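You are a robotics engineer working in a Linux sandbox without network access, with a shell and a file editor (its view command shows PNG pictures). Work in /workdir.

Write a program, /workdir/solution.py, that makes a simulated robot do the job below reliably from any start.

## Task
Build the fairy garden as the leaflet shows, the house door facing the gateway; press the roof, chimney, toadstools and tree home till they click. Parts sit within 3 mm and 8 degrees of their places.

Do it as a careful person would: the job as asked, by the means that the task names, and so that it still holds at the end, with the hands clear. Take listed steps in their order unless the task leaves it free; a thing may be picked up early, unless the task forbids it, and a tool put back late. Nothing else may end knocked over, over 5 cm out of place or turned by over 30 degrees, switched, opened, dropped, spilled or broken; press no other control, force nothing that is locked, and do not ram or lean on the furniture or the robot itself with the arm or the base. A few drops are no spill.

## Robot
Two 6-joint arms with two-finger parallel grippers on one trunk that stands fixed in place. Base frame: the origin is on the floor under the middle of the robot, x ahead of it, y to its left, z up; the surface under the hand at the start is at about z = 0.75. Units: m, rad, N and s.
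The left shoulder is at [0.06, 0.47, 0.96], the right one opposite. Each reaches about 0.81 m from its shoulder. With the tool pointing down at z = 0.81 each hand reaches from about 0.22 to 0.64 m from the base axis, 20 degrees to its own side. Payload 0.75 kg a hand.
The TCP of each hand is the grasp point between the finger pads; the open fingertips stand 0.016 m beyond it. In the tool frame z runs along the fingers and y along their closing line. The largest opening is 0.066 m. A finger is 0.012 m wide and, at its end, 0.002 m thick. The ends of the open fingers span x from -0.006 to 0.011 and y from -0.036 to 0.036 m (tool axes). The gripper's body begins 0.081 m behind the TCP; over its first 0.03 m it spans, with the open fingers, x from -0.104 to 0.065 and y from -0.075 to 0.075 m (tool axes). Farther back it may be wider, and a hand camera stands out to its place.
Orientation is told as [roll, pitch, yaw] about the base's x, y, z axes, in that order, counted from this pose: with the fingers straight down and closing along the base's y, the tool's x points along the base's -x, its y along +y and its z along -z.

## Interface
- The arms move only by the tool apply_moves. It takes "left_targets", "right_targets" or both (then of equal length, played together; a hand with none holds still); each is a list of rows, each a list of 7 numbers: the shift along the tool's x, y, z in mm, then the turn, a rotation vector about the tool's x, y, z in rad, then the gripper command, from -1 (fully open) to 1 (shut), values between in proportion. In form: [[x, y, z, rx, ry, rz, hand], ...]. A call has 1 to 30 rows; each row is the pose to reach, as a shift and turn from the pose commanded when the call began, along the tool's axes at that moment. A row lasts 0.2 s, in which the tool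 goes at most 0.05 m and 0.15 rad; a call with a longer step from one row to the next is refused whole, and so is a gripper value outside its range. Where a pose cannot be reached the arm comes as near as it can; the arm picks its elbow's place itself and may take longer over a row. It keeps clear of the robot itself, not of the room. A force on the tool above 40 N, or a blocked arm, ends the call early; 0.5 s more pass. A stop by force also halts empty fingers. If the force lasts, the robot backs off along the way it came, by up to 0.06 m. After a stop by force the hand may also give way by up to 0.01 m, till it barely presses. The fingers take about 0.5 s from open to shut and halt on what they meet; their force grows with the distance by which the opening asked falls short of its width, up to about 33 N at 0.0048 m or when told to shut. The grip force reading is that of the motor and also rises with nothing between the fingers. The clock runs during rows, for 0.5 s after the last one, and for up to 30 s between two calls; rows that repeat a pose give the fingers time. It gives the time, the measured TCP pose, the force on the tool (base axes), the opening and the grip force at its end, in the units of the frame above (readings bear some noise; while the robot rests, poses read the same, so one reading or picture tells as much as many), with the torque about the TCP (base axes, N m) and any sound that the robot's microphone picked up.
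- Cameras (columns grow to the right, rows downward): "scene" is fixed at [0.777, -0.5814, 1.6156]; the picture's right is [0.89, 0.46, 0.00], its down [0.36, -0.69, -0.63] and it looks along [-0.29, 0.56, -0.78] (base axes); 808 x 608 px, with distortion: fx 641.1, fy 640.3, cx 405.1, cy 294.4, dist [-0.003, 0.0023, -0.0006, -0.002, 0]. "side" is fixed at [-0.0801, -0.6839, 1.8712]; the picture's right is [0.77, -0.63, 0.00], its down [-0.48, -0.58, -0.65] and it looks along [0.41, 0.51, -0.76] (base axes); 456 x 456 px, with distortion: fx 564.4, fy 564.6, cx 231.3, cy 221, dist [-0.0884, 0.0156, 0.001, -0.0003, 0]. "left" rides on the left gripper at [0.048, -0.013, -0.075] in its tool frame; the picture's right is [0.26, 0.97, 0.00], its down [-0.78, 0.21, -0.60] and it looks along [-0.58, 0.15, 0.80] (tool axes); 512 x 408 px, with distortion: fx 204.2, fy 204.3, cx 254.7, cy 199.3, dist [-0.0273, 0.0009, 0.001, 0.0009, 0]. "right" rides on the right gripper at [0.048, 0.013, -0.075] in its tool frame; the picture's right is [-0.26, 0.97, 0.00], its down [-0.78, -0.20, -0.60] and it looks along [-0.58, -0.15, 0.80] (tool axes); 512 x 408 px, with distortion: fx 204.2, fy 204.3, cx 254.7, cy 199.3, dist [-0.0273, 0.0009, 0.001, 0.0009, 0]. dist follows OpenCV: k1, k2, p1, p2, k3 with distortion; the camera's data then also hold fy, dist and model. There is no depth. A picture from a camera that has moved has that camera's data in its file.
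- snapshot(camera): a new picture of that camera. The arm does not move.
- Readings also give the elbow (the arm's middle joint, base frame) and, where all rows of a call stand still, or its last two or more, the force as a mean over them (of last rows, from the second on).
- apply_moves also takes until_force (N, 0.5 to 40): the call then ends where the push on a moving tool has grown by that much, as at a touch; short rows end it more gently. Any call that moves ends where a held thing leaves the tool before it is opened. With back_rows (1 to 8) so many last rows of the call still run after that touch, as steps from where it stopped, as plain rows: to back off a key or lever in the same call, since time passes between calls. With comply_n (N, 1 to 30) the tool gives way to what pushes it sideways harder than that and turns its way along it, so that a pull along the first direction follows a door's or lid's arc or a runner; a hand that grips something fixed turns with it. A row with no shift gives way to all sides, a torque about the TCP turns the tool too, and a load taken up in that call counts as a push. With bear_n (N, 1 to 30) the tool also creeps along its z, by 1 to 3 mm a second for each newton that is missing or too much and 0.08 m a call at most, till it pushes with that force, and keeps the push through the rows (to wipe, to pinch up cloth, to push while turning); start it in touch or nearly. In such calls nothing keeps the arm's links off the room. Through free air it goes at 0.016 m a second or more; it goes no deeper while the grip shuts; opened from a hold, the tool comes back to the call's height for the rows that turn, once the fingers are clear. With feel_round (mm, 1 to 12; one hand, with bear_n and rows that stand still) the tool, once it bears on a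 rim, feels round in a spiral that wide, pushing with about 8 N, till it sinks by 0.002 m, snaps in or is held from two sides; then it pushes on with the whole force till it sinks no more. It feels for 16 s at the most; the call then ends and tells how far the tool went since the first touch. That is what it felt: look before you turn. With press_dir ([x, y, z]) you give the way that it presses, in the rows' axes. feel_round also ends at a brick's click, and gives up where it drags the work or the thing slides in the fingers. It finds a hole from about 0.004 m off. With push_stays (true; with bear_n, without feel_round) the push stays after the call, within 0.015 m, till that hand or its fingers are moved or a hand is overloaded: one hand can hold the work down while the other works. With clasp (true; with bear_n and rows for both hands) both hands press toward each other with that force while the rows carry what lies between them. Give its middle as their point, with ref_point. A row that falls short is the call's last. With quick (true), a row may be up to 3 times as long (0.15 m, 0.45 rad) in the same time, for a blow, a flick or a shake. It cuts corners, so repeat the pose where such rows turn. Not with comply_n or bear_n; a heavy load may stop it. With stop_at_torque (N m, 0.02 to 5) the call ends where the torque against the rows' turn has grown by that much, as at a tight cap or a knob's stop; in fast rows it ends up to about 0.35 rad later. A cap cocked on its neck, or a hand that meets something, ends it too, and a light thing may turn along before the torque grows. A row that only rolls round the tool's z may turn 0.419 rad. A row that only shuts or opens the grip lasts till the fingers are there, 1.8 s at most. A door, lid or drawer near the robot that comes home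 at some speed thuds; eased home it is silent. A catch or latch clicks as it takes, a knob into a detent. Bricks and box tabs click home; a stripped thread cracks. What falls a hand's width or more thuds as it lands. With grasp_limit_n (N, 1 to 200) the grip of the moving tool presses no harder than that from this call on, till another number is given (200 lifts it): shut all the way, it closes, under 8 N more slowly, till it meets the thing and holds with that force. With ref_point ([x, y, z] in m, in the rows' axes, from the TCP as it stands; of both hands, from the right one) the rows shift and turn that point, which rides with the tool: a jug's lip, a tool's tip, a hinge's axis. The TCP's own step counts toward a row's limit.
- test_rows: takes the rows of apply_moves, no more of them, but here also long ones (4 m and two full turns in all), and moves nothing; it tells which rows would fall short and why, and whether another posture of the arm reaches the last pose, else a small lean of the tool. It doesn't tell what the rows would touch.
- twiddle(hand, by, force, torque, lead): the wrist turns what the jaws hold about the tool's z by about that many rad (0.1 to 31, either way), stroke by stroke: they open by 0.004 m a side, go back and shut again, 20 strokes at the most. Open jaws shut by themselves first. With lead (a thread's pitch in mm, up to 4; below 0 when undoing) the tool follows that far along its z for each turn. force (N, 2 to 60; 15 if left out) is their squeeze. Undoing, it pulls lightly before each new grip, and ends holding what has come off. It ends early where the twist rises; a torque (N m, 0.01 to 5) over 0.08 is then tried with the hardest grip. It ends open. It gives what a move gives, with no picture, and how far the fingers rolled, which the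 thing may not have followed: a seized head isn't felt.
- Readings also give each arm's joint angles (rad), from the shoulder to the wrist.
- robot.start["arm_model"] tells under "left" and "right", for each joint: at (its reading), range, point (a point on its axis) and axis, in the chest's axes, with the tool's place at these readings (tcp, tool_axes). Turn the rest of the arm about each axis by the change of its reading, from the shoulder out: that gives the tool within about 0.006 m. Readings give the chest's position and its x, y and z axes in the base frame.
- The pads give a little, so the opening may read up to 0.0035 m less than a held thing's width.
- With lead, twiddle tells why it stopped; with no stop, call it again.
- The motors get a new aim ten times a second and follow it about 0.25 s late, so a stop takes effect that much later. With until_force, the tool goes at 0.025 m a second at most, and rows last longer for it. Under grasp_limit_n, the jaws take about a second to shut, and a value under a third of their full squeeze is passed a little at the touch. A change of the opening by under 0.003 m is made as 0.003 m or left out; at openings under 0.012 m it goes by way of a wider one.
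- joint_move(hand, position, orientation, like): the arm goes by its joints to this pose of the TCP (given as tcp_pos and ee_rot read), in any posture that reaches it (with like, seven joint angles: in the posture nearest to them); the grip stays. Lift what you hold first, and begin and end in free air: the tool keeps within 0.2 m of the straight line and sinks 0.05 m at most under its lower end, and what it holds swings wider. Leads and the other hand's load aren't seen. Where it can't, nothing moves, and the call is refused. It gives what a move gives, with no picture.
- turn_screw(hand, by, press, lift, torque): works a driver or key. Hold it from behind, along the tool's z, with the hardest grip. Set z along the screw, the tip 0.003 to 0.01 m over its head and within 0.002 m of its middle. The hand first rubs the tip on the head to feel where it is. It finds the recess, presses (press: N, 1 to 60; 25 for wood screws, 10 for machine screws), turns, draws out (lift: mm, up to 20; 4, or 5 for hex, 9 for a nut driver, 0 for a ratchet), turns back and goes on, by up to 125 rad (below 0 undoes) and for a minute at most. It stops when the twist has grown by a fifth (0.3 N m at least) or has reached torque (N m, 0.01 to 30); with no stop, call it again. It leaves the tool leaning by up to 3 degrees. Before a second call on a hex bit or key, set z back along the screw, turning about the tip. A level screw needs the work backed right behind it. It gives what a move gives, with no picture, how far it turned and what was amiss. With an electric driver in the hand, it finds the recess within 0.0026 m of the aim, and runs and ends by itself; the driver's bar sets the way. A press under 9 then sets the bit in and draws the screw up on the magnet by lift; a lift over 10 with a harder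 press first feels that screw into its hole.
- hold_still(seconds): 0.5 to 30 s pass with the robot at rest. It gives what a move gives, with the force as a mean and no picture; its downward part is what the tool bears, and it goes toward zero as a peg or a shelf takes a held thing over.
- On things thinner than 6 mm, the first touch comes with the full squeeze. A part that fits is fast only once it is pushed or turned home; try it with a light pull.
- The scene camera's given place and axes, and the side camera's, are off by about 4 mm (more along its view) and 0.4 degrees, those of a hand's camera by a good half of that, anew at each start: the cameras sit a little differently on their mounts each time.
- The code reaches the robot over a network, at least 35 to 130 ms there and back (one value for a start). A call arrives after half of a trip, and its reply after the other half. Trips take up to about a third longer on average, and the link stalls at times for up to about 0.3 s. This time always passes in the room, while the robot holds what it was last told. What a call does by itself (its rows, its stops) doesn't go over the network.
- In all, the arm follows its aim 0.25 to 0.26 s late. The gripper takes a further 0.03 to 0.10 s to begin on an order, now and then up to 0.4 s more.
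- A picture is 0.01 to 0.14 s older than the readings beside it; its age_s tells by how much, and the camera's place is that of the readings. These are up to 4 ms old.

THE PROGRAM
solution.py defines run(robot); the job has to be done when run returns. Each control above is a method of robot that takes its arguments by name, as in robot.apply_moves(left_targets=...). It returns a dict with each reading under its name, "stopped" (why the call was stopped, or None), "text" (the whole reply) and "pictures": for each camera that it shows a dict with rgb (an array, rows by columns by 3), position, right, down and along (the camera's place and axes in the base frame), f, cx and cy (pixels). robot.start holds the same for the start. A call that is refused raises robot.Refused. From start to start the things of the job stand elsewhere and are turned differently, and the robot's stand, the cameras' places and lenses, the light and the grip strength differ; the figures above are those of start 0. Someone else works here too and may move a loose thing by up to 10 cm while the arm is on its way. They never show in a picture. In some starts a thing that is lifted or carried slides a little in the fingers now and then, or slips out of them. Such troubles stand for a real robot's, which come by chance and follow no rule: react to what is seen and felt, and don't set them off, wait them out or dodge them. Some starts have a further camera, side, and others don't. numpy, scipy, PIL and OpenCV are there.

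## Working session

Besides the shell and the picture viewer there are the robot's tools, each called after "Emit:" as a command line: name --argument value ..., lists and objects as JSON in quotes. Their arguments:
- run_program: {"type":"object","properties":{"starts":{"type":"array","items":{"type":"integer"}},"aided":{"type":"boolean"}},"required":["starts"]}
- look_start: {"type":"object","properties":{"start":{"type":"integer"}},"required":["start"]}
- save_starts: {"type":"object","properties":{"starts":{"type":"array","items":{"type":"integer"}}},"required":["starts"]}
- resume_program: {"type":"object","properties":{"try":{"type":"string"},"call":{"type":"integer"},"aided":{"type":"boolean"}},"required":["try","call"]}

Start 0 reads:
clock: 0.0
left_tcp_pos: [0.3652, 0.203, 1.0285]
left_ee_rot: [0.016, 0.016, -0.004]
left_wrist_force: [-0.1, -0.6, 0.9]
left_moment: [-0.02, 0.01, 0.0]
left_width: 0.0661
left_grasp_force: 0.1
left_joint angles: [0.719, 0.173, 0.0, 1.454, 0.0, 1.538, 0.714]
left_elbow: [0.1433, 0.3972, 1.2452]
right_tcp_pos: [0.3455, -0.0649, 0.9661]
right_ee_rot: [-0.019, 0.014, 0.005]
right_wrist_force: [-0.8, -0.1, -0.4]
right_moment: [-0.03, 0.02, 0.01]
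right_width: 0.0661
right_grasp_force: 0.0
right_joint angles: [0.956, 0.524, 0.0, 1.129, 0.0, 1.515, 0.949]
right_elbow: [0.176, -0.3051, 1.1902]
chest position: [-0.0002, 0.0001, 0.9601]
chest axes: [[1.0, 0.0, 0.0], [0.0, 1.0, 0.0], [0.0, 0.0, 1.0]]
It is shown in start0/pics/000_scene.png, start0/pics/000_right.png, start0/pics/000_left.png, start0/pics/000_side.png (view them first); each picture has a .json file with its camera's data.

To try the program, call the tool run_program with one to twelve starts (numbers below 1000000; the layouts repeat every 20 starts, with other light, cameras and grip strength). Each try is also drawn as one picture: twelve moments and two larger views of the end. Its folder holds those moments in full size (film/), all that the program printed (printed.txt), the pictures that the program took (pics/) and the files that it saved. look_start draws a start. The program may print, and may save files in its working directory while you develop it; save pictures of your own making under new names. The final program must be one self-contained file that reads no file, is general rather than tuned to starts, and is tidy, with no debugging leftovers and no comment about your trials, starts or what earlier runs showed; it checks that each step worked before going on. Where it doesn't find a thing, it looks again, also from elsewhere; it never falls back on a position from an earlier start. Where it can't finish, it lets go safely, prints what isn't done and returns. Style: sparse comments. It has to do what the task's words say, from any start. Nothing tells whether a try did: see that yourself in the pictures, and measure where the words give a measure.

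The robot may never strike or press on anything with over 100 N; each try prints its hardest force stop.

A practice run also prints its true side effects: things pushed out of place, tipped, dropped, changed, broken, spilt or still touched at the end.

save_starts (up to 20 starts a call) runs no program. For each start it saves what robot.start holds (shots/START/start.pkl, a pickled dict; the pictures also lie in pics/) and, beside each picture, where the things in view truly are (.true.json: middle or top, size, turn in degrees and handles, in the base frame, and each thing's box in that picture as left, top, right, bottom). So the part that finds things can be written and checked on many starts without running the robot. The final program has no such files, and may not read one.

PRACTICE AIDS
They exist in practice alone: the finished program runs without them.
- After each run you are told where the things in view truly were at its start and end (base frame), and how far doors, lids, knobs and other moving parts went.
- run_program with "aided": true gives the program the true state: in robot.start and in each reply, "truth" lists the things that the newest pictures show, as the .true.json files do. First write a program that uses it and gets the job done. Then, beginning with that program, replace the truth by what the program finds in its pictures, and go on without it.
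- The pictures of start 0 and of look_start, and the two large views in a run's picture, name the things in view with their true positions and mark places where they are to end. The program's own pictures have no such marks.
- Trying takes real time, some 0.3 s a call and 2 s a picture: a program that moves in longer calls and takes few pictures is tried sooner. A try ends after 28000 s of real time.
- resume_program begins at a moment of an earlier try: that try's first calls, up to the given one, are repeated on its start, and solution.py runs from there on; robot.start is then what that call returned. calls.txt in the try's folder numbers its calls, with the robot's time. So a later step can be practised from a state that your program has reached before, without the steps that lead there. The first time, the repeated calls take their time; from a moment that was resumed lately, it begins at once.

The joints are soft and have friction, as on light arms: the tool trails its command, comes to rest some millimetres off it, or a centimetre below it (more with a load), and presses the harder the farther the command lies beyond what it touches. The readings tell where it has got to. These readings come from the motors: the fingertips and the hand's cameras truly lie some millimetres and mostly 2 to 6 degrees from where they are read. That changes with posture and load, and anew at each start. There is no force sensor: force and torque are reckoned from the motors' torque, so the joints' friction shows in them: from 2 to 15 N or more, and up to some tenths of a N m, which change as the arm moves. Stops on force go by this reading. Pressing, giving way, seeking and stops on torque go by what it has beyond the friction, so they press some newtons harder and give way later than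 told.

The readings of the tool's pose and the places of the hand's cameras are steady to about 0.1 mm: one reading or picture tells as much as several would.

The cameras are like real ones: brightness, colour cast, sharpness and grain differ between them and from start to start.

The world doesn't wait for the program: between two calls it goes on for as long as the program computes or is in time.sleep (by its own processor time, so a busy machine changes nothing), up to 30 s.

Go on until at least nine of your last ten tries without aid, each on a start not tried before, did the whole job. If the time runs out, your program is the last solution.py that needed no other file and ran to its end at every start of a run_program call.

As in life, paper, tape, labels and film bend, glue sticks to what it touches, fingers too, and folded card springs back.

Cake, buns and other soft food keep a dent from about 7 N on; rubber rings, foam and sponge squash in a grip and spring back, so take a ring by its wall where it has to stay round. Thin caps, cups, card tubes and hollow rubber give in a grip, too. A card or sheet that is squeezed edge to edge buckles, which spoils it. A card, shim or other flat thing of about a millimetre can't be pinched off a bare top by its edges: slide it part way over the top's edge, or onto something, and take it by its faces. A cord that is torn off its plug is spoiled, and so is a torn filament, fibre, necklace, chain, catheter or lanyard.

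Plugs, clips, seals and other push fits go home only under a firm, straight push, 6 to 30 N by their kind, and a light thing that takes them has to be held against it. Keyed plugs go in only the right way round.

```bash
cd /workdir; ls -laR . | head -50; cat start0/pics/*.json; nproc; free -g; python3 -c "import cv2,scipy,numpy,sys;print(cv2.__version__,scipy.__version__,numpy.__version__,sys.version)"
```

```text
.:
total 16
drwxr-xr-x  4 agent agent 4096 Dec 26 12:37 .
drwxr-xr-x 22 root  root  4096 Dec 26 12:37 ..
drwxr-xr-x  2 agent agent 4096 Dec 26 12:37 pics
drwxr-xr-x  3 agent agent 4096 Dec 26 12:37 start0

./pics:
total 8
drwxr-xr-x 2 agent agent 4096 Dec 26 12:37 .
drwxr-xr-x 4 agent agent 4096 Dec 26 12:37 ..

./start0:
total 12
drwxr-xr-x 3 agent agent 4096 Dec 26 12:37 .
drwxr-xr-x 4 agent agent 4096 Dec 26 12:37 ..
drwxr-xr-x 2 agent agent 4096 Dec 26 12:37 pics

./start0/pics:
total 1612
drwxr-xr-x 2 agent agent   4096 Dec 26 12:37 .
drwxr-xr-x 3 agent agent   4096 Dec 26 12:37 ..
-rw-r--r-- 1 agent agent    273 Jan  1  1970 000_left.json
-rw-r--r-- 1 agent agent 281837 Jan  1  1970 000_left.png
-rw-r--r-- 1 agent agent    278 Jan  1  1970 000_right.json
-rw-r--r-- 1 agent agent 256996 Jan  1  1970 000_right.png
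-rw-r--r-- 1 agent agent    274 Jan  1  1970 000_scene.json
-rw-r--r-- 1 agent agent 741873 Jan  1  1970 000_scene.png
-rw-r--r-- 1 agent agent    278 Jan  1  1970 000_side.json
-rw-r--r-- 1 agent agent 337595 Jan  1  1970 000_side.png
{"position": [0.3192, 0.1891, 1.1041], "right": [-0.2513, 0.9677, 0.0192], "down": [0.786, 0.1924, 0.5875], "along": [0.5649, 0.1626, -0.809], "f": 204.2, "cx": 254.7, "cy": 199.3, "fy": 204.3, "dist": [-0.0273, 0.0009, 0.001, 0.0009, 0], "model": "radial", "age_s": 0.053}{"position": [0.2972, -0.0522, 1.0413], "right": [0.2513, 0.9677, -0.0221], "down": [0.7849, -0.1903, 0.5897], "along": [0.5664, -0.1655, -0.8073], "f": 204.2, "cx": 254.7, "cy": 199.3, "fy": 204.3, "dist": [-0.0273, 0.0009, 0.001, 0.0009, 0], "model": "radial", "age_s": 0.024}{"position": [0.777, -0.5814, 1.6156], "right": [0.8874, 0.4609, 0.0], "down": [0.3574, -0.6882, -0.6313], "along": [-0.291, 0.5603, -0.7755], "f": 641.1, "cx": 405.1, "cy": 294.4, "fy": 640.3, "dist": [-0.003, 0.0023, -0.0006, -0.002, 0], "model": "radial", "age_s": 0.027}{"position": [-0.0801, -0.6839, 1.8712], "right": [0.7737, -0.6335, 0.0], "down": [-0.4789, -0.5849, -0.6547], "along": [0.4148, 0.5066, -0.7559], "f": 564.4, "cx": 231.3, "cy": 221.0, "fy": 564.6, "dist": [-0.0884, 0.0156, 0.001, -0.0003, 0], "model": "radial", "age_s": 0.027}2
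               total        used        free      shared  buff/cache   available
Mem:               3           0           3           0           0           3
Swap:              0           0           0
4.12.0 1.16.1 2.3.5 3.13.15 (main, Aug  5 2026, 12:25:43) [GCC 15.3.0]
```

View /workdir/start0/pics/000_scene.png

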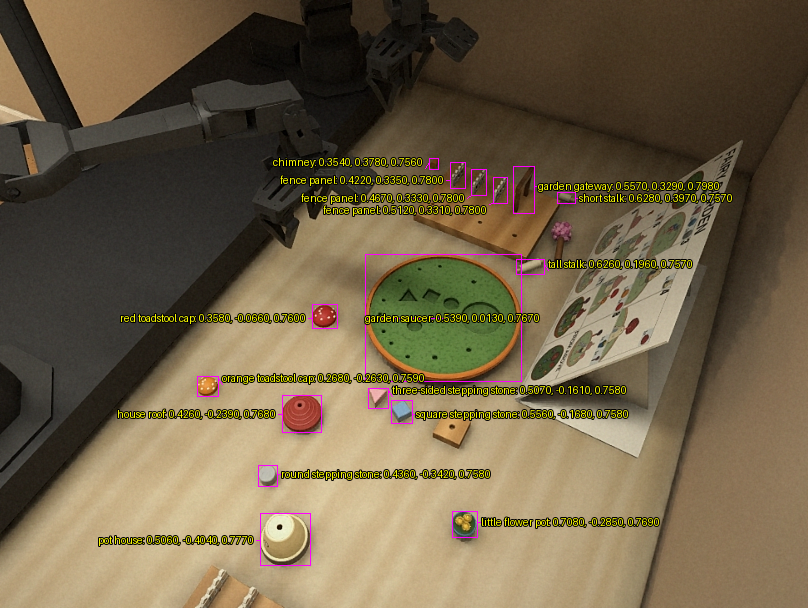

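View /workdir/start0/pics/000_right.png

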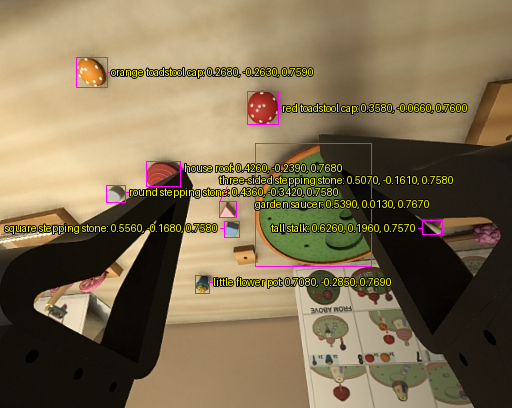

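View /workdir/start0/pics/000_left.png

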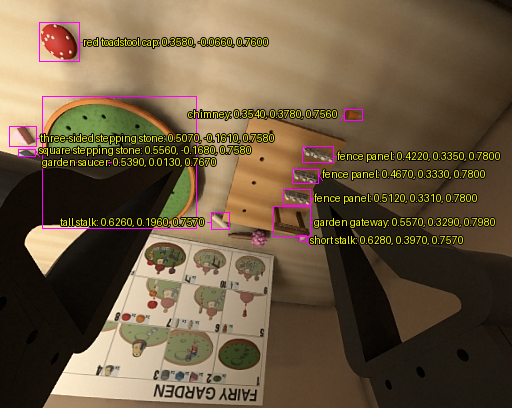

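View /workdir/start0/pics/000_side.png

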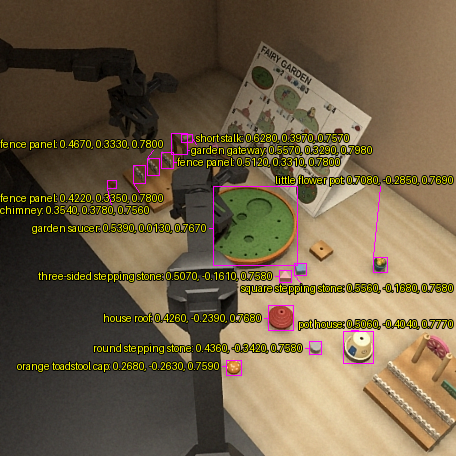

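Emit:
save_starts --starts '[0,1,2,3,4,5,6,7,8,9,10,11,12,13,14,15,16,17,18,19]'

```text
shots/0: start.pkl, pics/000_scene.true.json, pics/000_right.true.json, pics/000_left.true.json, pics/000_side.true.json
shots/1: start.pkl, pics/000_scene.true.json, pics/000_right.true.json, pics/000_left.true.json, pics/000_side.true.json
shots/2: start.pkl, pics/000_scene.true.json, pics/000_right.true.json, pics/000_left.true.json, pics/000_side.true.json
shots/3: start.pkl, pics/000_scene.true.json, pics/000_right.true.json, pics/000_left.true.json, pics/000_side.true.json
shots/4: start.pkl, pics/000_scene.true.json, pics/000_right.true.json, pics/000_left.true.json, pics/000_side.true.json
shots/5: start.pkl, pics/000_scene.true.json, pics/000_right.true.json, pics/000_left.true.json, pics/000_side.true.json
shots/6: start.pkl, pics/000_scene.true.json, pics/000_right.true.json, pics/000_left.true.json, pics/000_side.true.json
shots/7: start.pkl, pics/000_scene.true.json, pics/000_right.true.json, pics/000_left.true.json, pics/000_side.true.json
shots/8: start.pkl, pics/000_scene.true.json, pics/000_right.true.json, pics/000_left.true.json, pics/000_side.true.json
shots/9: start.pkl, pics/000_scene.true.json, pics/000_right.true.json, pics/000_left.true.json, pics/000_side.true.json
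shots/10: start.pkl, pics/000_scene.true.json, pics/000_right.true.json, pics/000_left.true.json, pics/000_side.true.json
shots/11: start.pkl, pics/000_scene.true.json, pics/000_right.true.json, pics/000_left.true.json, pics/000_side.true.json
shots/12: start.pkl, pics/000_scene.true.json, pics/000_right.true.json, pics/000_left.true.json, pics/000_side.true.json
shots/13: start.pkl, pics/000_scene.true.json, pics/000_right.true.json, pics/000_left.true.json, pics/000_side.true.json
shots/14: start.pkl, pics/000_scene.true.json, pics/000_right.true.json, pics/000_left.true.json, pics/000_side.true.json
shots/15: start.pkl, pics/000_scene.true.json, pics/000_right.true.json, pics/000_left.true.json, pics/000_side.true.json
shots/16: start.pkl, pics/000_scene.true.json, pics/000_right.true.json, pics/000_left.true.json, pics/000_side.true.json
shots/17: start.pkl, pics/000_scene.true.json, pics/000_right.true.json, pics/000_left.true.json, pics/000_side.true.json
shots/18: start.pkl, pics/000_scene.true.json, pics/000_right.true.json, pics/000_left.true.json, pics/000_side.true.json
shots/19: start.pkl, pics/000_scene.true.json, pics/000_right.true.json, pics/000_left.true.json, pics/000_side.true.json
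```

```bash
cd /workdir; ls -la shots/0 shots/0/pics; cat shots/0/pics/000_scene.true.json; python3 -c "
import pickle
s=pickle.load(open('shots/0/start.pkl','rb'))
for k,v in s.items():
    if k=='pictures':
        for c,p in v.items(): print(c,{a:(b.shape if hasattr(b,'shape') and a=='rgb' else b) for a,b in p.items()})
    else: print(k,repr(v))
"
```

```text
shots/0:
total 3292
drwxr-xr-x  3 agent agent    4096 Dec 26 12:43 .
drwxr-xr-x 22 agent agent    4096 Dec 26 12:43 ..
drwxr-xr-x  2 agent agent    4096 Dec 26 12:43 pics
-rw-r--r--  1 agent agent 3356426 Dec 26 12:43 start.pkl

shots/0/pics:
total 1628
drwxr-xr-x 2 agent agent   4096 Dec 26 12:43 .
drwxr-xr-x 3 agent agent   4096 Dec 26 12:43 ..
-rw-r--r-- 1 agent agent    273 Jan  1  1970 000_left.json
-rw-r--r-- 1 agent agent 275590 Jan  1  1970 000_left.png
-rw-r--r-- 1 agent agent   2678 Jan  1  1970 000_left.true.json
-rw-r--r-- 1 agent agent    278 Jan  1  1970 000_right.json
-rw-r--r-- 1 agent agent 254234 Jan  1  1970 000_right.png
-rw-r--r-- 1 agent agent   2627 Jan  1  1970 000_right.true.json
-rw-r--r-- 1 agent agent    274 Jan  1  1970 000_scene.json
-rw-r--r-- 1 agent agent 755275 Jan  1  1970 000_scene.png
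-rw-r--r-- 1 agent agent   2834 Jan  1  1970 000_scene.true.json
-rw-r--r-- 1 agent agent    278 Jan  1  1970 000_side.json
-rw-r--r-- 1 agent agent 330748 Jan  1  1970 000_side.png
-rw-r--r-- 1 agent agent   2776 Jan  1  1970 000_side.true.json
{"time_s": 0.0, "things": [{"name": "garden saucer", "centre": [0.539, 0.013, 0.767], "size": [0.254, 0.254, 0.035], "yaw": -94.0, "tilt": 0, "foot_top_z": [0.75, 0.785], "box": [365, 254, 521, 381]}, {"name": "pot house", "centre": [0.506, -0.404, 0.777], "size": [0.064, 0.064, 0.054], "yaw": -88.0, "tilt": 0, "foot_top_z": [0.75, 0.804], "box": [260, 513, 310, 565]}, {"name": "round stepping stone", "centre": [0.436, -0.342, 0.758], "size": [0.024, 0.024, 0.017], "yaw": 97.0, "tilt": 0, "foot_top_z": [0.75, 0.767], "box": [258, 465, 277, 486]}, {"name": "square stepping stone", "centre": [0.556, -0.168, 0.758], "size": [0.022, 0.022, 0.017], "yaw": -123.0, "tilt": 0, "foot_top_z": [0.75, 0.767], "box": [391, 400, 412, 423]}, {"name": "three-sided stepping stone", "centre": [0.507, -0.161, 0.758], "size": [0.028, 0.025, 0.017], "yaw": 79.0, "tilt": 0, "foot_top_z": [0.75, 0.767], "box": [368, 388, 388, 408]}, {"name": "little flower pot", "centre": [0.708, -0.285, 0.769], "size": [0.032, 0.032, 0.038], "yaw": 154.0, "tilt": 0, "foot_top_z": [0.75, 0.788], "box": [452, 511, 477, 537]}, {"name": "fence panel", "centre": [0.422, 0.335, 0.78], "size": [0.05, 0.006, 0.036], "yaw": -93.0, "tilt": 0, "foot_top_z": [0.762, 0.798], "box": [450, 162, 465, 188]}, {"name": "fence panel", "centre": [0.467, 0.333, 0.78], "size": [0.05, 0.006, 0.036], "yaw": -93.0, "tilt": 0, "foot_top_z": [0.762, 0.798], "box": [471, 169, 486, 195]}, {"name": "fence panel", "centre": [0.512, 0.331, 0.78], "size": [0.05, 0.006, 0.036], "yaw": -93.0, "tilt": 0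, "foot_top_z": [0.762, 0.798], "box": [493, 177, 507, 203]}, {"name": "garden gateway", "centre": [0.557, 0.329, 0.798], "size": [0.068, 0.008, 0.072], "yaw": -93.0, "tilt": 0, "foot_top_z": [0.762, 0.834], "box": [513, 166, 534, 213]}, {"name": "house roof", "centre": [0.426, -0.239, 0.768], "size": [0.058, 0.058, 0.037], "yaw": 21.0, "tilt": 0, "foot_top_z": [0.75, 0.787], "box": [282, 395, 321, 432]}, {"name": "chimney", "centre": [0.354, 0.378, 0.756], "size": [0.015, 0.015, 0.027], "yaw": 162.0, "tilt": 84, "foot_top_z": [0.746, 0.767], "box": [429, 158, 438, 169]}, {"name": "tall stalk", "centre": [0.626, 0.196, 0.757], "size": [0.015, 0.015, 0.054], "yaw": 53.0, "tilt": 90, "foot_top_z": [0.75, 0.765], "box": [516, 259, 544, 274]}, {"name": "red toadstool cap", "centre": [0.358, -0.066, 0.76], "size": [0.04, 0.04, 0.021], "yaw": -125.0, "tilt": 0, "foot_top_z": [0.75, 0.771], "box": [312, 304, 337, 328]}, {"name": "short stalk", "centre": [0.628, 0.397, 0.757], "size": [0.015, 0.015, 0.037], "yaw": -4.0, "tilt": 90, "foot_top_z": [0.75, 0.765], "box": [557, 192, 575, 203]}, {"name": "orange toadstool cap", "centre": [0.268, -0.263, 0.759], "size": [0.03, 0.03, 0.017], "yaw": -140.0, "tilt": 0, "foot_top_z": [0.75, 0.767], "box": [197, 376, 218, 396]}]}stopped None
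text 'clock: 0.0\nleft_tcp_pos: [0.3652, 0.203, 1.0285]\nleft_ee_rot: [0.016, 0.016, -0.004]\nleft_wrist_force: [-0.1, -0.6, 0.9]\nleft_moment: [-0.02, 0.01, 0.0]\nleft_width: 0.0661\nleft_grasp_force: 0.1\nleft_joint angles: [0.719, 0.173, 0.0, 1.454, 0.0, 1.538, 0.714]\nleft_elbow: [0.1433, 0.3972, 1.2452]\nright_tcp_pos: [0.3455, -0.0649, 0.9661]\nright_ee_rot: [-0.019, 0.014, 0.005]\nright_wrist_force: [-0.8, -0.1, -0.4]\nright_moment: [-0.03, 0.02, 0.01]\nright_width: 0.0661\nright_grasp_force: 0.0\nright_joint angles: [0.956, 0.524, 0.0, 1.129, 0.0, 1.515, 0.949]\nright_elbow: [0.176, -0.3051, 1.1902]\nchest position: [-0.0002, 0.0001, 0.9601]\nchest axes: [[1.0, 0.0, 0.0], [0.0, 1.0, 0.0], [0.0, 0.0, 1.0]]'
clock 0.0
left_tcp_pos [0.3652, 0.203, 1.0285]
left_ee_rot [0.016, 0.016, -0.004]
left_wrist_force [-0.1, -0.6, 0.9]
left_moment [-0.02, 0.01, 0.0]
left_width 0.0661
left_grasp_force 0.1
left_joint angles [0.719, 0.173, 0.0, 1.454, 0.0, 1.538, 0.714]
left_elbow [0.1433, 0.3972, 1.2452]
right_tcp_pos [0.3455, -0.0649, 0.9661]
right_ee_rot [-0.019, 0.014, 0.005]
right_wrist_force [-0.8, -0.1, -0.4]
right_moment [-0.03, 0.02, 0.01]
right_width 0.0661
right_grasp_force 0.0
right_joint angles [0.956, 0.524, 0.0, 1.129, 0.0, 1.515, 0.949]
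right_elbow [0.176, -0.3051, 1.1902]
chest position [-0.0002, 0.0001, 0.9601]
chest axes [[1.0, 0.0, 0.0], [0.0, 1.0, 0.0], [0.0, 0.0, 1.0]]
scene {'position': array([ 0.777 , -0.5814,  1.6156]), 'right': array([0.8874, 0.4609, 0.    ]), 'down': array([ 0.3574, -0.6882, -0.6313]), 'along': array([-0.291 ,  0.5603, -0.7755]), 'f': 641.1, 'cx': 405.1, 'cy': 294.4, 'fy': 640.3, 'dist': array([-0.003 ,  0.0023, -0.0006, -0.002 ,  0.    ]), 'model': 'radial', 'age_s': 0.027, 'rgb': (608, 808, 3)}
right {'position': array([ 0.2972, -0.0522,  1.0413]), 'right': array([ 0.2513,  0.9677, -0.0221]), 'down': array([ 0.7849, -0.1903,  0.5897]), 'along': array([ 0.5664, -0.1655, -0.8073]), 'f': 204.2, 'cx': 254.7, 'cy': 199.3, 'fy': 204.3, 'dist': array([-0.0273,  0.0009,  0.001 ,  0.0009,  0.    ]), 'model': 'radial', 'age_s': 0.024, 'rgb': (408, 512, 3)}
left {'position': array([0.3192, 0.1891, 1.1041]), 'right': array([-0.2513,  0.9677,  0.0192]), 'down': array([0.786 , 0.1924, 0.5875]), 'along': array([ 0.5649,  0.1626, -0.809 ]), 'f': 204.2, 'cx': 254.7, 'cy': 199.3, 'fy': 204.3, 'dist': array([-0.0273,  0.0009,  0.001 ,  0.0009,  0.    ]), 'model': 'radial', 'age_s': 0.053, 'rgb': (408, 512, 3)}
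side {'position': array([-0.0801, -0.6839,  1.8712]), 'right': array([ 0.7737, -0.6335,  0.    ]), 'down': array([-0.4789, -0.5849, -0.6547]), 'along': array([ 0.4148,  0.5066, -0.7559]), 'f': 564.4, 'cx': 231.3, 'cy': 221.0, 'fy': 564.6, 'dist': array([-0.0884,  0.0156,  0.001 , -0.0003,  0.    ]), 'model': 'radial', 'age_s': 0.027, 'rgb': (456, 456, 3)}
arm_model {'left': {'at': [0.7189, 0.17331, 0.0, 1.45403, -0.00017, 1.53694, 0.71419], 'range': [[-3.05433, 3.05433], [-1.81514, 1.22173], [0.0, 0.0], [0.03491, 3.10669], [-3.05433, 3.05433], [-1.8326, 2.19911], [-3.05433, 3.05433]], 'point': [[0.06, 0.47, -0.048], [0.06, 0.47, 0.0], [0.06, 0.47, 0.0], [0.1431, 0.3973, 0.2852], [0.2934, 0.2658, 0.2739], [0.3685, 0.2001, 0.2683], [0.3667, 0.2016, 0.1636]], 'axis': [[0.0, 0.0, -1.0], [0.6585, 0.7526, 0.0], [0.0, 0.0, 0.0], [0.6585, 0.7526, 0.0], [-0.7514, 0.6575, 0.0565], [0.6585, 0.7526, 0.0002], [0.0168, -0.015, 0.9997]], 'slides': [False, False, False, False, False, False, False], 'tcp': [0.3652, 0.2031, 0.0686], 'tool_axes': [[-0.9999, 0.0038, 0.0161], [0.004, 0.9999, 0.015], [-0.016, 0.015, -0.9998]]}, 'right': {'at': [0.95644, 0.52308, 0.0, 1.12905, 0.00087, 1.51442, 0.94963], 'range': [[-3.05433, 3.05433], [-1.81514, 1.22173], [0.0, 0.0], [0.03491, 3.10669], [-3.05433, 3.05433], [-1.8326, 2.19911], [-3.05433, 3.05433]], 'point': [[0.06, -0.47, -0.0481], [0.06, -0.47, 0.0], [0.06, -0.47, 0.0], [0.1761, -0.3054, 0.2302], [0.291, -0.1425, 0.2139], [0.3485, -0.0611, 0.2058], [0.3469, -0.0631, 0.1011]], 'axis': [[0.0, 0.0, 1.0], [-0.8172, 0.5764, 0.0], [0.0, 0.0, 0.0], [-0.8172, 0.5764, 0.0], [0.5745, 0.8145, -0.0811], [-0.8171, 0.5765, 0.0009], [-0.015, -0.0198, -0.9997]], 'slides': [False, False, False, False, False, False, False], 'tcp': [0.3455, -0.065, 0.0061], 'tool_axes':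 [[-0.9999, -0.0059, 0.0143], [-0.0062, 0.9998, -0.0197], [-0.0142, -0.0198, -0.9997]]}}
```

```bash
cd /workdir; mkdir -p v; cat > lib0.py <<'E'
import pickle, json, numpy as np, cv2
def load(i): return pickle.load(open(f'/workdir/shots/{i}/start.pkl','rb'))
def truth(i):
    out={}
    import glob
    for f in glob.glob(f'/workdir/shots/{i}/pics/*.true.json'):
        for t in json.load(open(f))['things']:
            out[(t['name'],tuple(t['centre']))]=t
    return list(out.values())
def save(n,im,k=1):
    if k!=1: im=cv2.resize(im,None,fx=k,fy=k,interpolation=cv2.INTER_CUBIC)
    cv2.imwrite(f'/workdir/v/{n}.png',im[...,::-1])
E
python3 -c "
from lib0 import *
s=load(0)
save('a',s['pictures']['scene']['rgb'],2)
save('b',s['pictures']['left']['rgb'],3)
for k in range(0,20,4):
    ims=[load(i)['pictures']['scene']['rgb'] for i in range(k,k+4)]
    print([i.shape for i in ims])
    ims=[cv2.resize(i,(808,608)) for i in ims]
    save(f'm{k}',np.vstack([np.hstack(ims[:2]),np.hstack(ims[2:])]))
for i in range(20):
    s=load(i)
    print(i,{c:(p['rgb'].shape,p['position'],p['f']) for c,p in s['pictures'].items() if c in('scene','side')}, s['chest position'])
"
```

```text
[(608, 808, 3), (608, 808, 3), (608, 808, 3), (608, 808, 3)]
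[(608, 808, 3), (608, 808, 3), (608, 808, 3), (608, 808, 3)]
[(608, 808, 3), (608, 808, 3), (608, 808, 3), (608, 808, 3)]
[(608, 808, 3), (608, 808, 3), (608, 808, 3), (608, 808, 3)]
[(608, 808, 3), (608, 808, 3), (608, 808, 3), (608, 808, 3)]
0 {'scene': ((608, 808, 3), array([ 0.777 , -0.5814,  1.6156]), 641.1), 'side': ((456, 456, 3), array([-0.0801, -0.6839,  1.8712]), 564.4)} [-0.0002, 0.0001, 0.9601]
1 {'scene': ((608, 808, 3), array([-0.4457, -0.9366,  2.0549]), 838.7), 'side': ((456, 456, 3), array([ 0.4797, -1.0417,  1.7037]), 557.0)} [0.0001, 0.0001, 0.9601]
2 {'scene': ((608, 808, 3), array([ 0.6564, -0.9846,  1.7345]), 838.7), 'side': ((456, 456, 3), array([-0.2431, -1.076 ,  2.0546]), 564.4)} [-0.0001, 0.0, 0.9599]
3 {'scene': ((608, 808, 3), array([ 0.1395, -0.7048,  1.9379]), 772.3), 'side': ((456, 456, 3), array([ 0.7003, -0.5705,  1.5952]), 394.4)} [-0.0001, 0.0001, 0.9601]
4 {'scene': ((608, 808, 3), array([ 0.2843, -0.7433,  1.3929]), 606.9), 'side': ((456, 456, 3), array([ 0.8267, -0.5437,  1.5766]), 379.7)} [0.0001, 0.0, 0.96]
5 {'scene': ((608, 808, 3), array([ 0.6077, -0.8765,  1.8113]), 797.0), 'side': ((456, 456, 3), array([0.2408, 0.2321, 1.8669]), 458.7)} [-0.0002, 0.0002, 0.9598]
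6 {'scene': ((608, 808, 3), array([-0.0362, -0.5345,  1.9464]), 838.7), 'side': ((456, 456, 3), array([ 0.8148, -0.632 ,  1.9473]), 532.5)} [-0.0001, -0.0001, 0.9598]
7 {'scene': ((608, 808, 3), array([ 0.6415, -0.6625,  1.4406]), 627.9), 'side': ((456, 456, 3), array([-0.009 , -0.7304,  1.8108]), 539.2)} [-0.0, -0.0, 0.96]
8 {'scene': ((608, 808, 3), array([ 0.7973, -0.3444,  1.6992]), 608.9), 'side': ((456, 456, 3), array([-0.0477, -0.8098,  2.2985]), 564.4)} [-0.0002, 0.0, 0.9601]
9 {'scene': ((608, 808, 3), array([ 0.6324, -0.7947,  1.4345]), 641.2), 'side': ((456, 456, 3), array([-0.2842, -1.16  ,  1.9311]), 564.4)} [0.0001, 0.0001, 0.9599]
10 {'scene': ((608, 808, 3), array([0.8088, 0.5163, 1.6269]), 580.7), 'side': ((456, 456, 3), array([ 0.0844, -0.7322,  1.9031]), 555.3)} [-0.0001, 0.0001, 0.9601]
11 {'scene': ((608, 808, 3), array([ 0.1863, -0.5673,  1.6851]), 591.8), 'side': ((456, 456, 3), array([ 0.7869, -0.8629,  1.8919]), 564.4)} [-0.0, -0.0001, 0.9601]
12 {'scene': ((608, 808, 3), array([-0.351 , -0.7671,  2.2565]), 838.7), 'side': ((456, 456, 3), array([ 0.4239, -0.6026,  1.6797]), 390.9)} [-0.0, -0.0, 0.9601]
13 {'scene': ((608, 808, 3), array([ 1.2000e-03, -4.1830e-01,  1.6107e+00]), 741.0), 'side': ((456, 456, 3), array([ 0.7184, -0.3767,  1.6983]), 402.4)} [-0.0002, 0.0001, 0.96]
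14 {'scene': ((608, 808, 3), array([ 0.6195, -0.5586,  1.7411]), 574.2), 'side': ((456, 456, 3), array([-0.617 , -0.9425,  1.9732]), 564.4)} [-0.0, -0.0001, 0.9599]
15 {'scene': ((608, 808, 3), array([ 0.6376, -0.5679,  1.5721]), 580.1), 'side': ((456, 456, 3), array([-0.0644, -1.0282,  2.1054]), 564.4)} [-0.0001, -0.0001, 0.96]
16 {'scene': ((608, 808, 3), array([ 0.2736, -0.595 ,  1.5185]), 589.5), 'side': ((456, 456, 3), array([0.7979, 0.4789, 1.6725]), 394.0)} [-0.0, -0.0, 0.9601]
17 {'scene': ((608, 808, 3), array([ 0.2988, -0.5868,  1.6005]), 574.2), 'side': ((456, 456, 3), array([ 0.592 , -1.1217,  2.1469]), 564.4)} [-0.0002, 0.0001, 0.9599]
18 {'scene': ((608, 808, 3), array([0.7751, 0.5082, 1.6963]), 619.7), 'side': ((456, 456, 3), array([-0.1227, -0.6461,  1.9676]), 564.4)} [0.0002, 0.0, 0.9601]
19 {'scene': ((608, 808, 3), array([ 0.5287, -0.5592,  1.5957]), 599.4), 'side': ((456, 456, 3), array([-0.1379, -0.6378,  1.8367]), 564.4)} [0.0, -0.0001, 0.9599]
```

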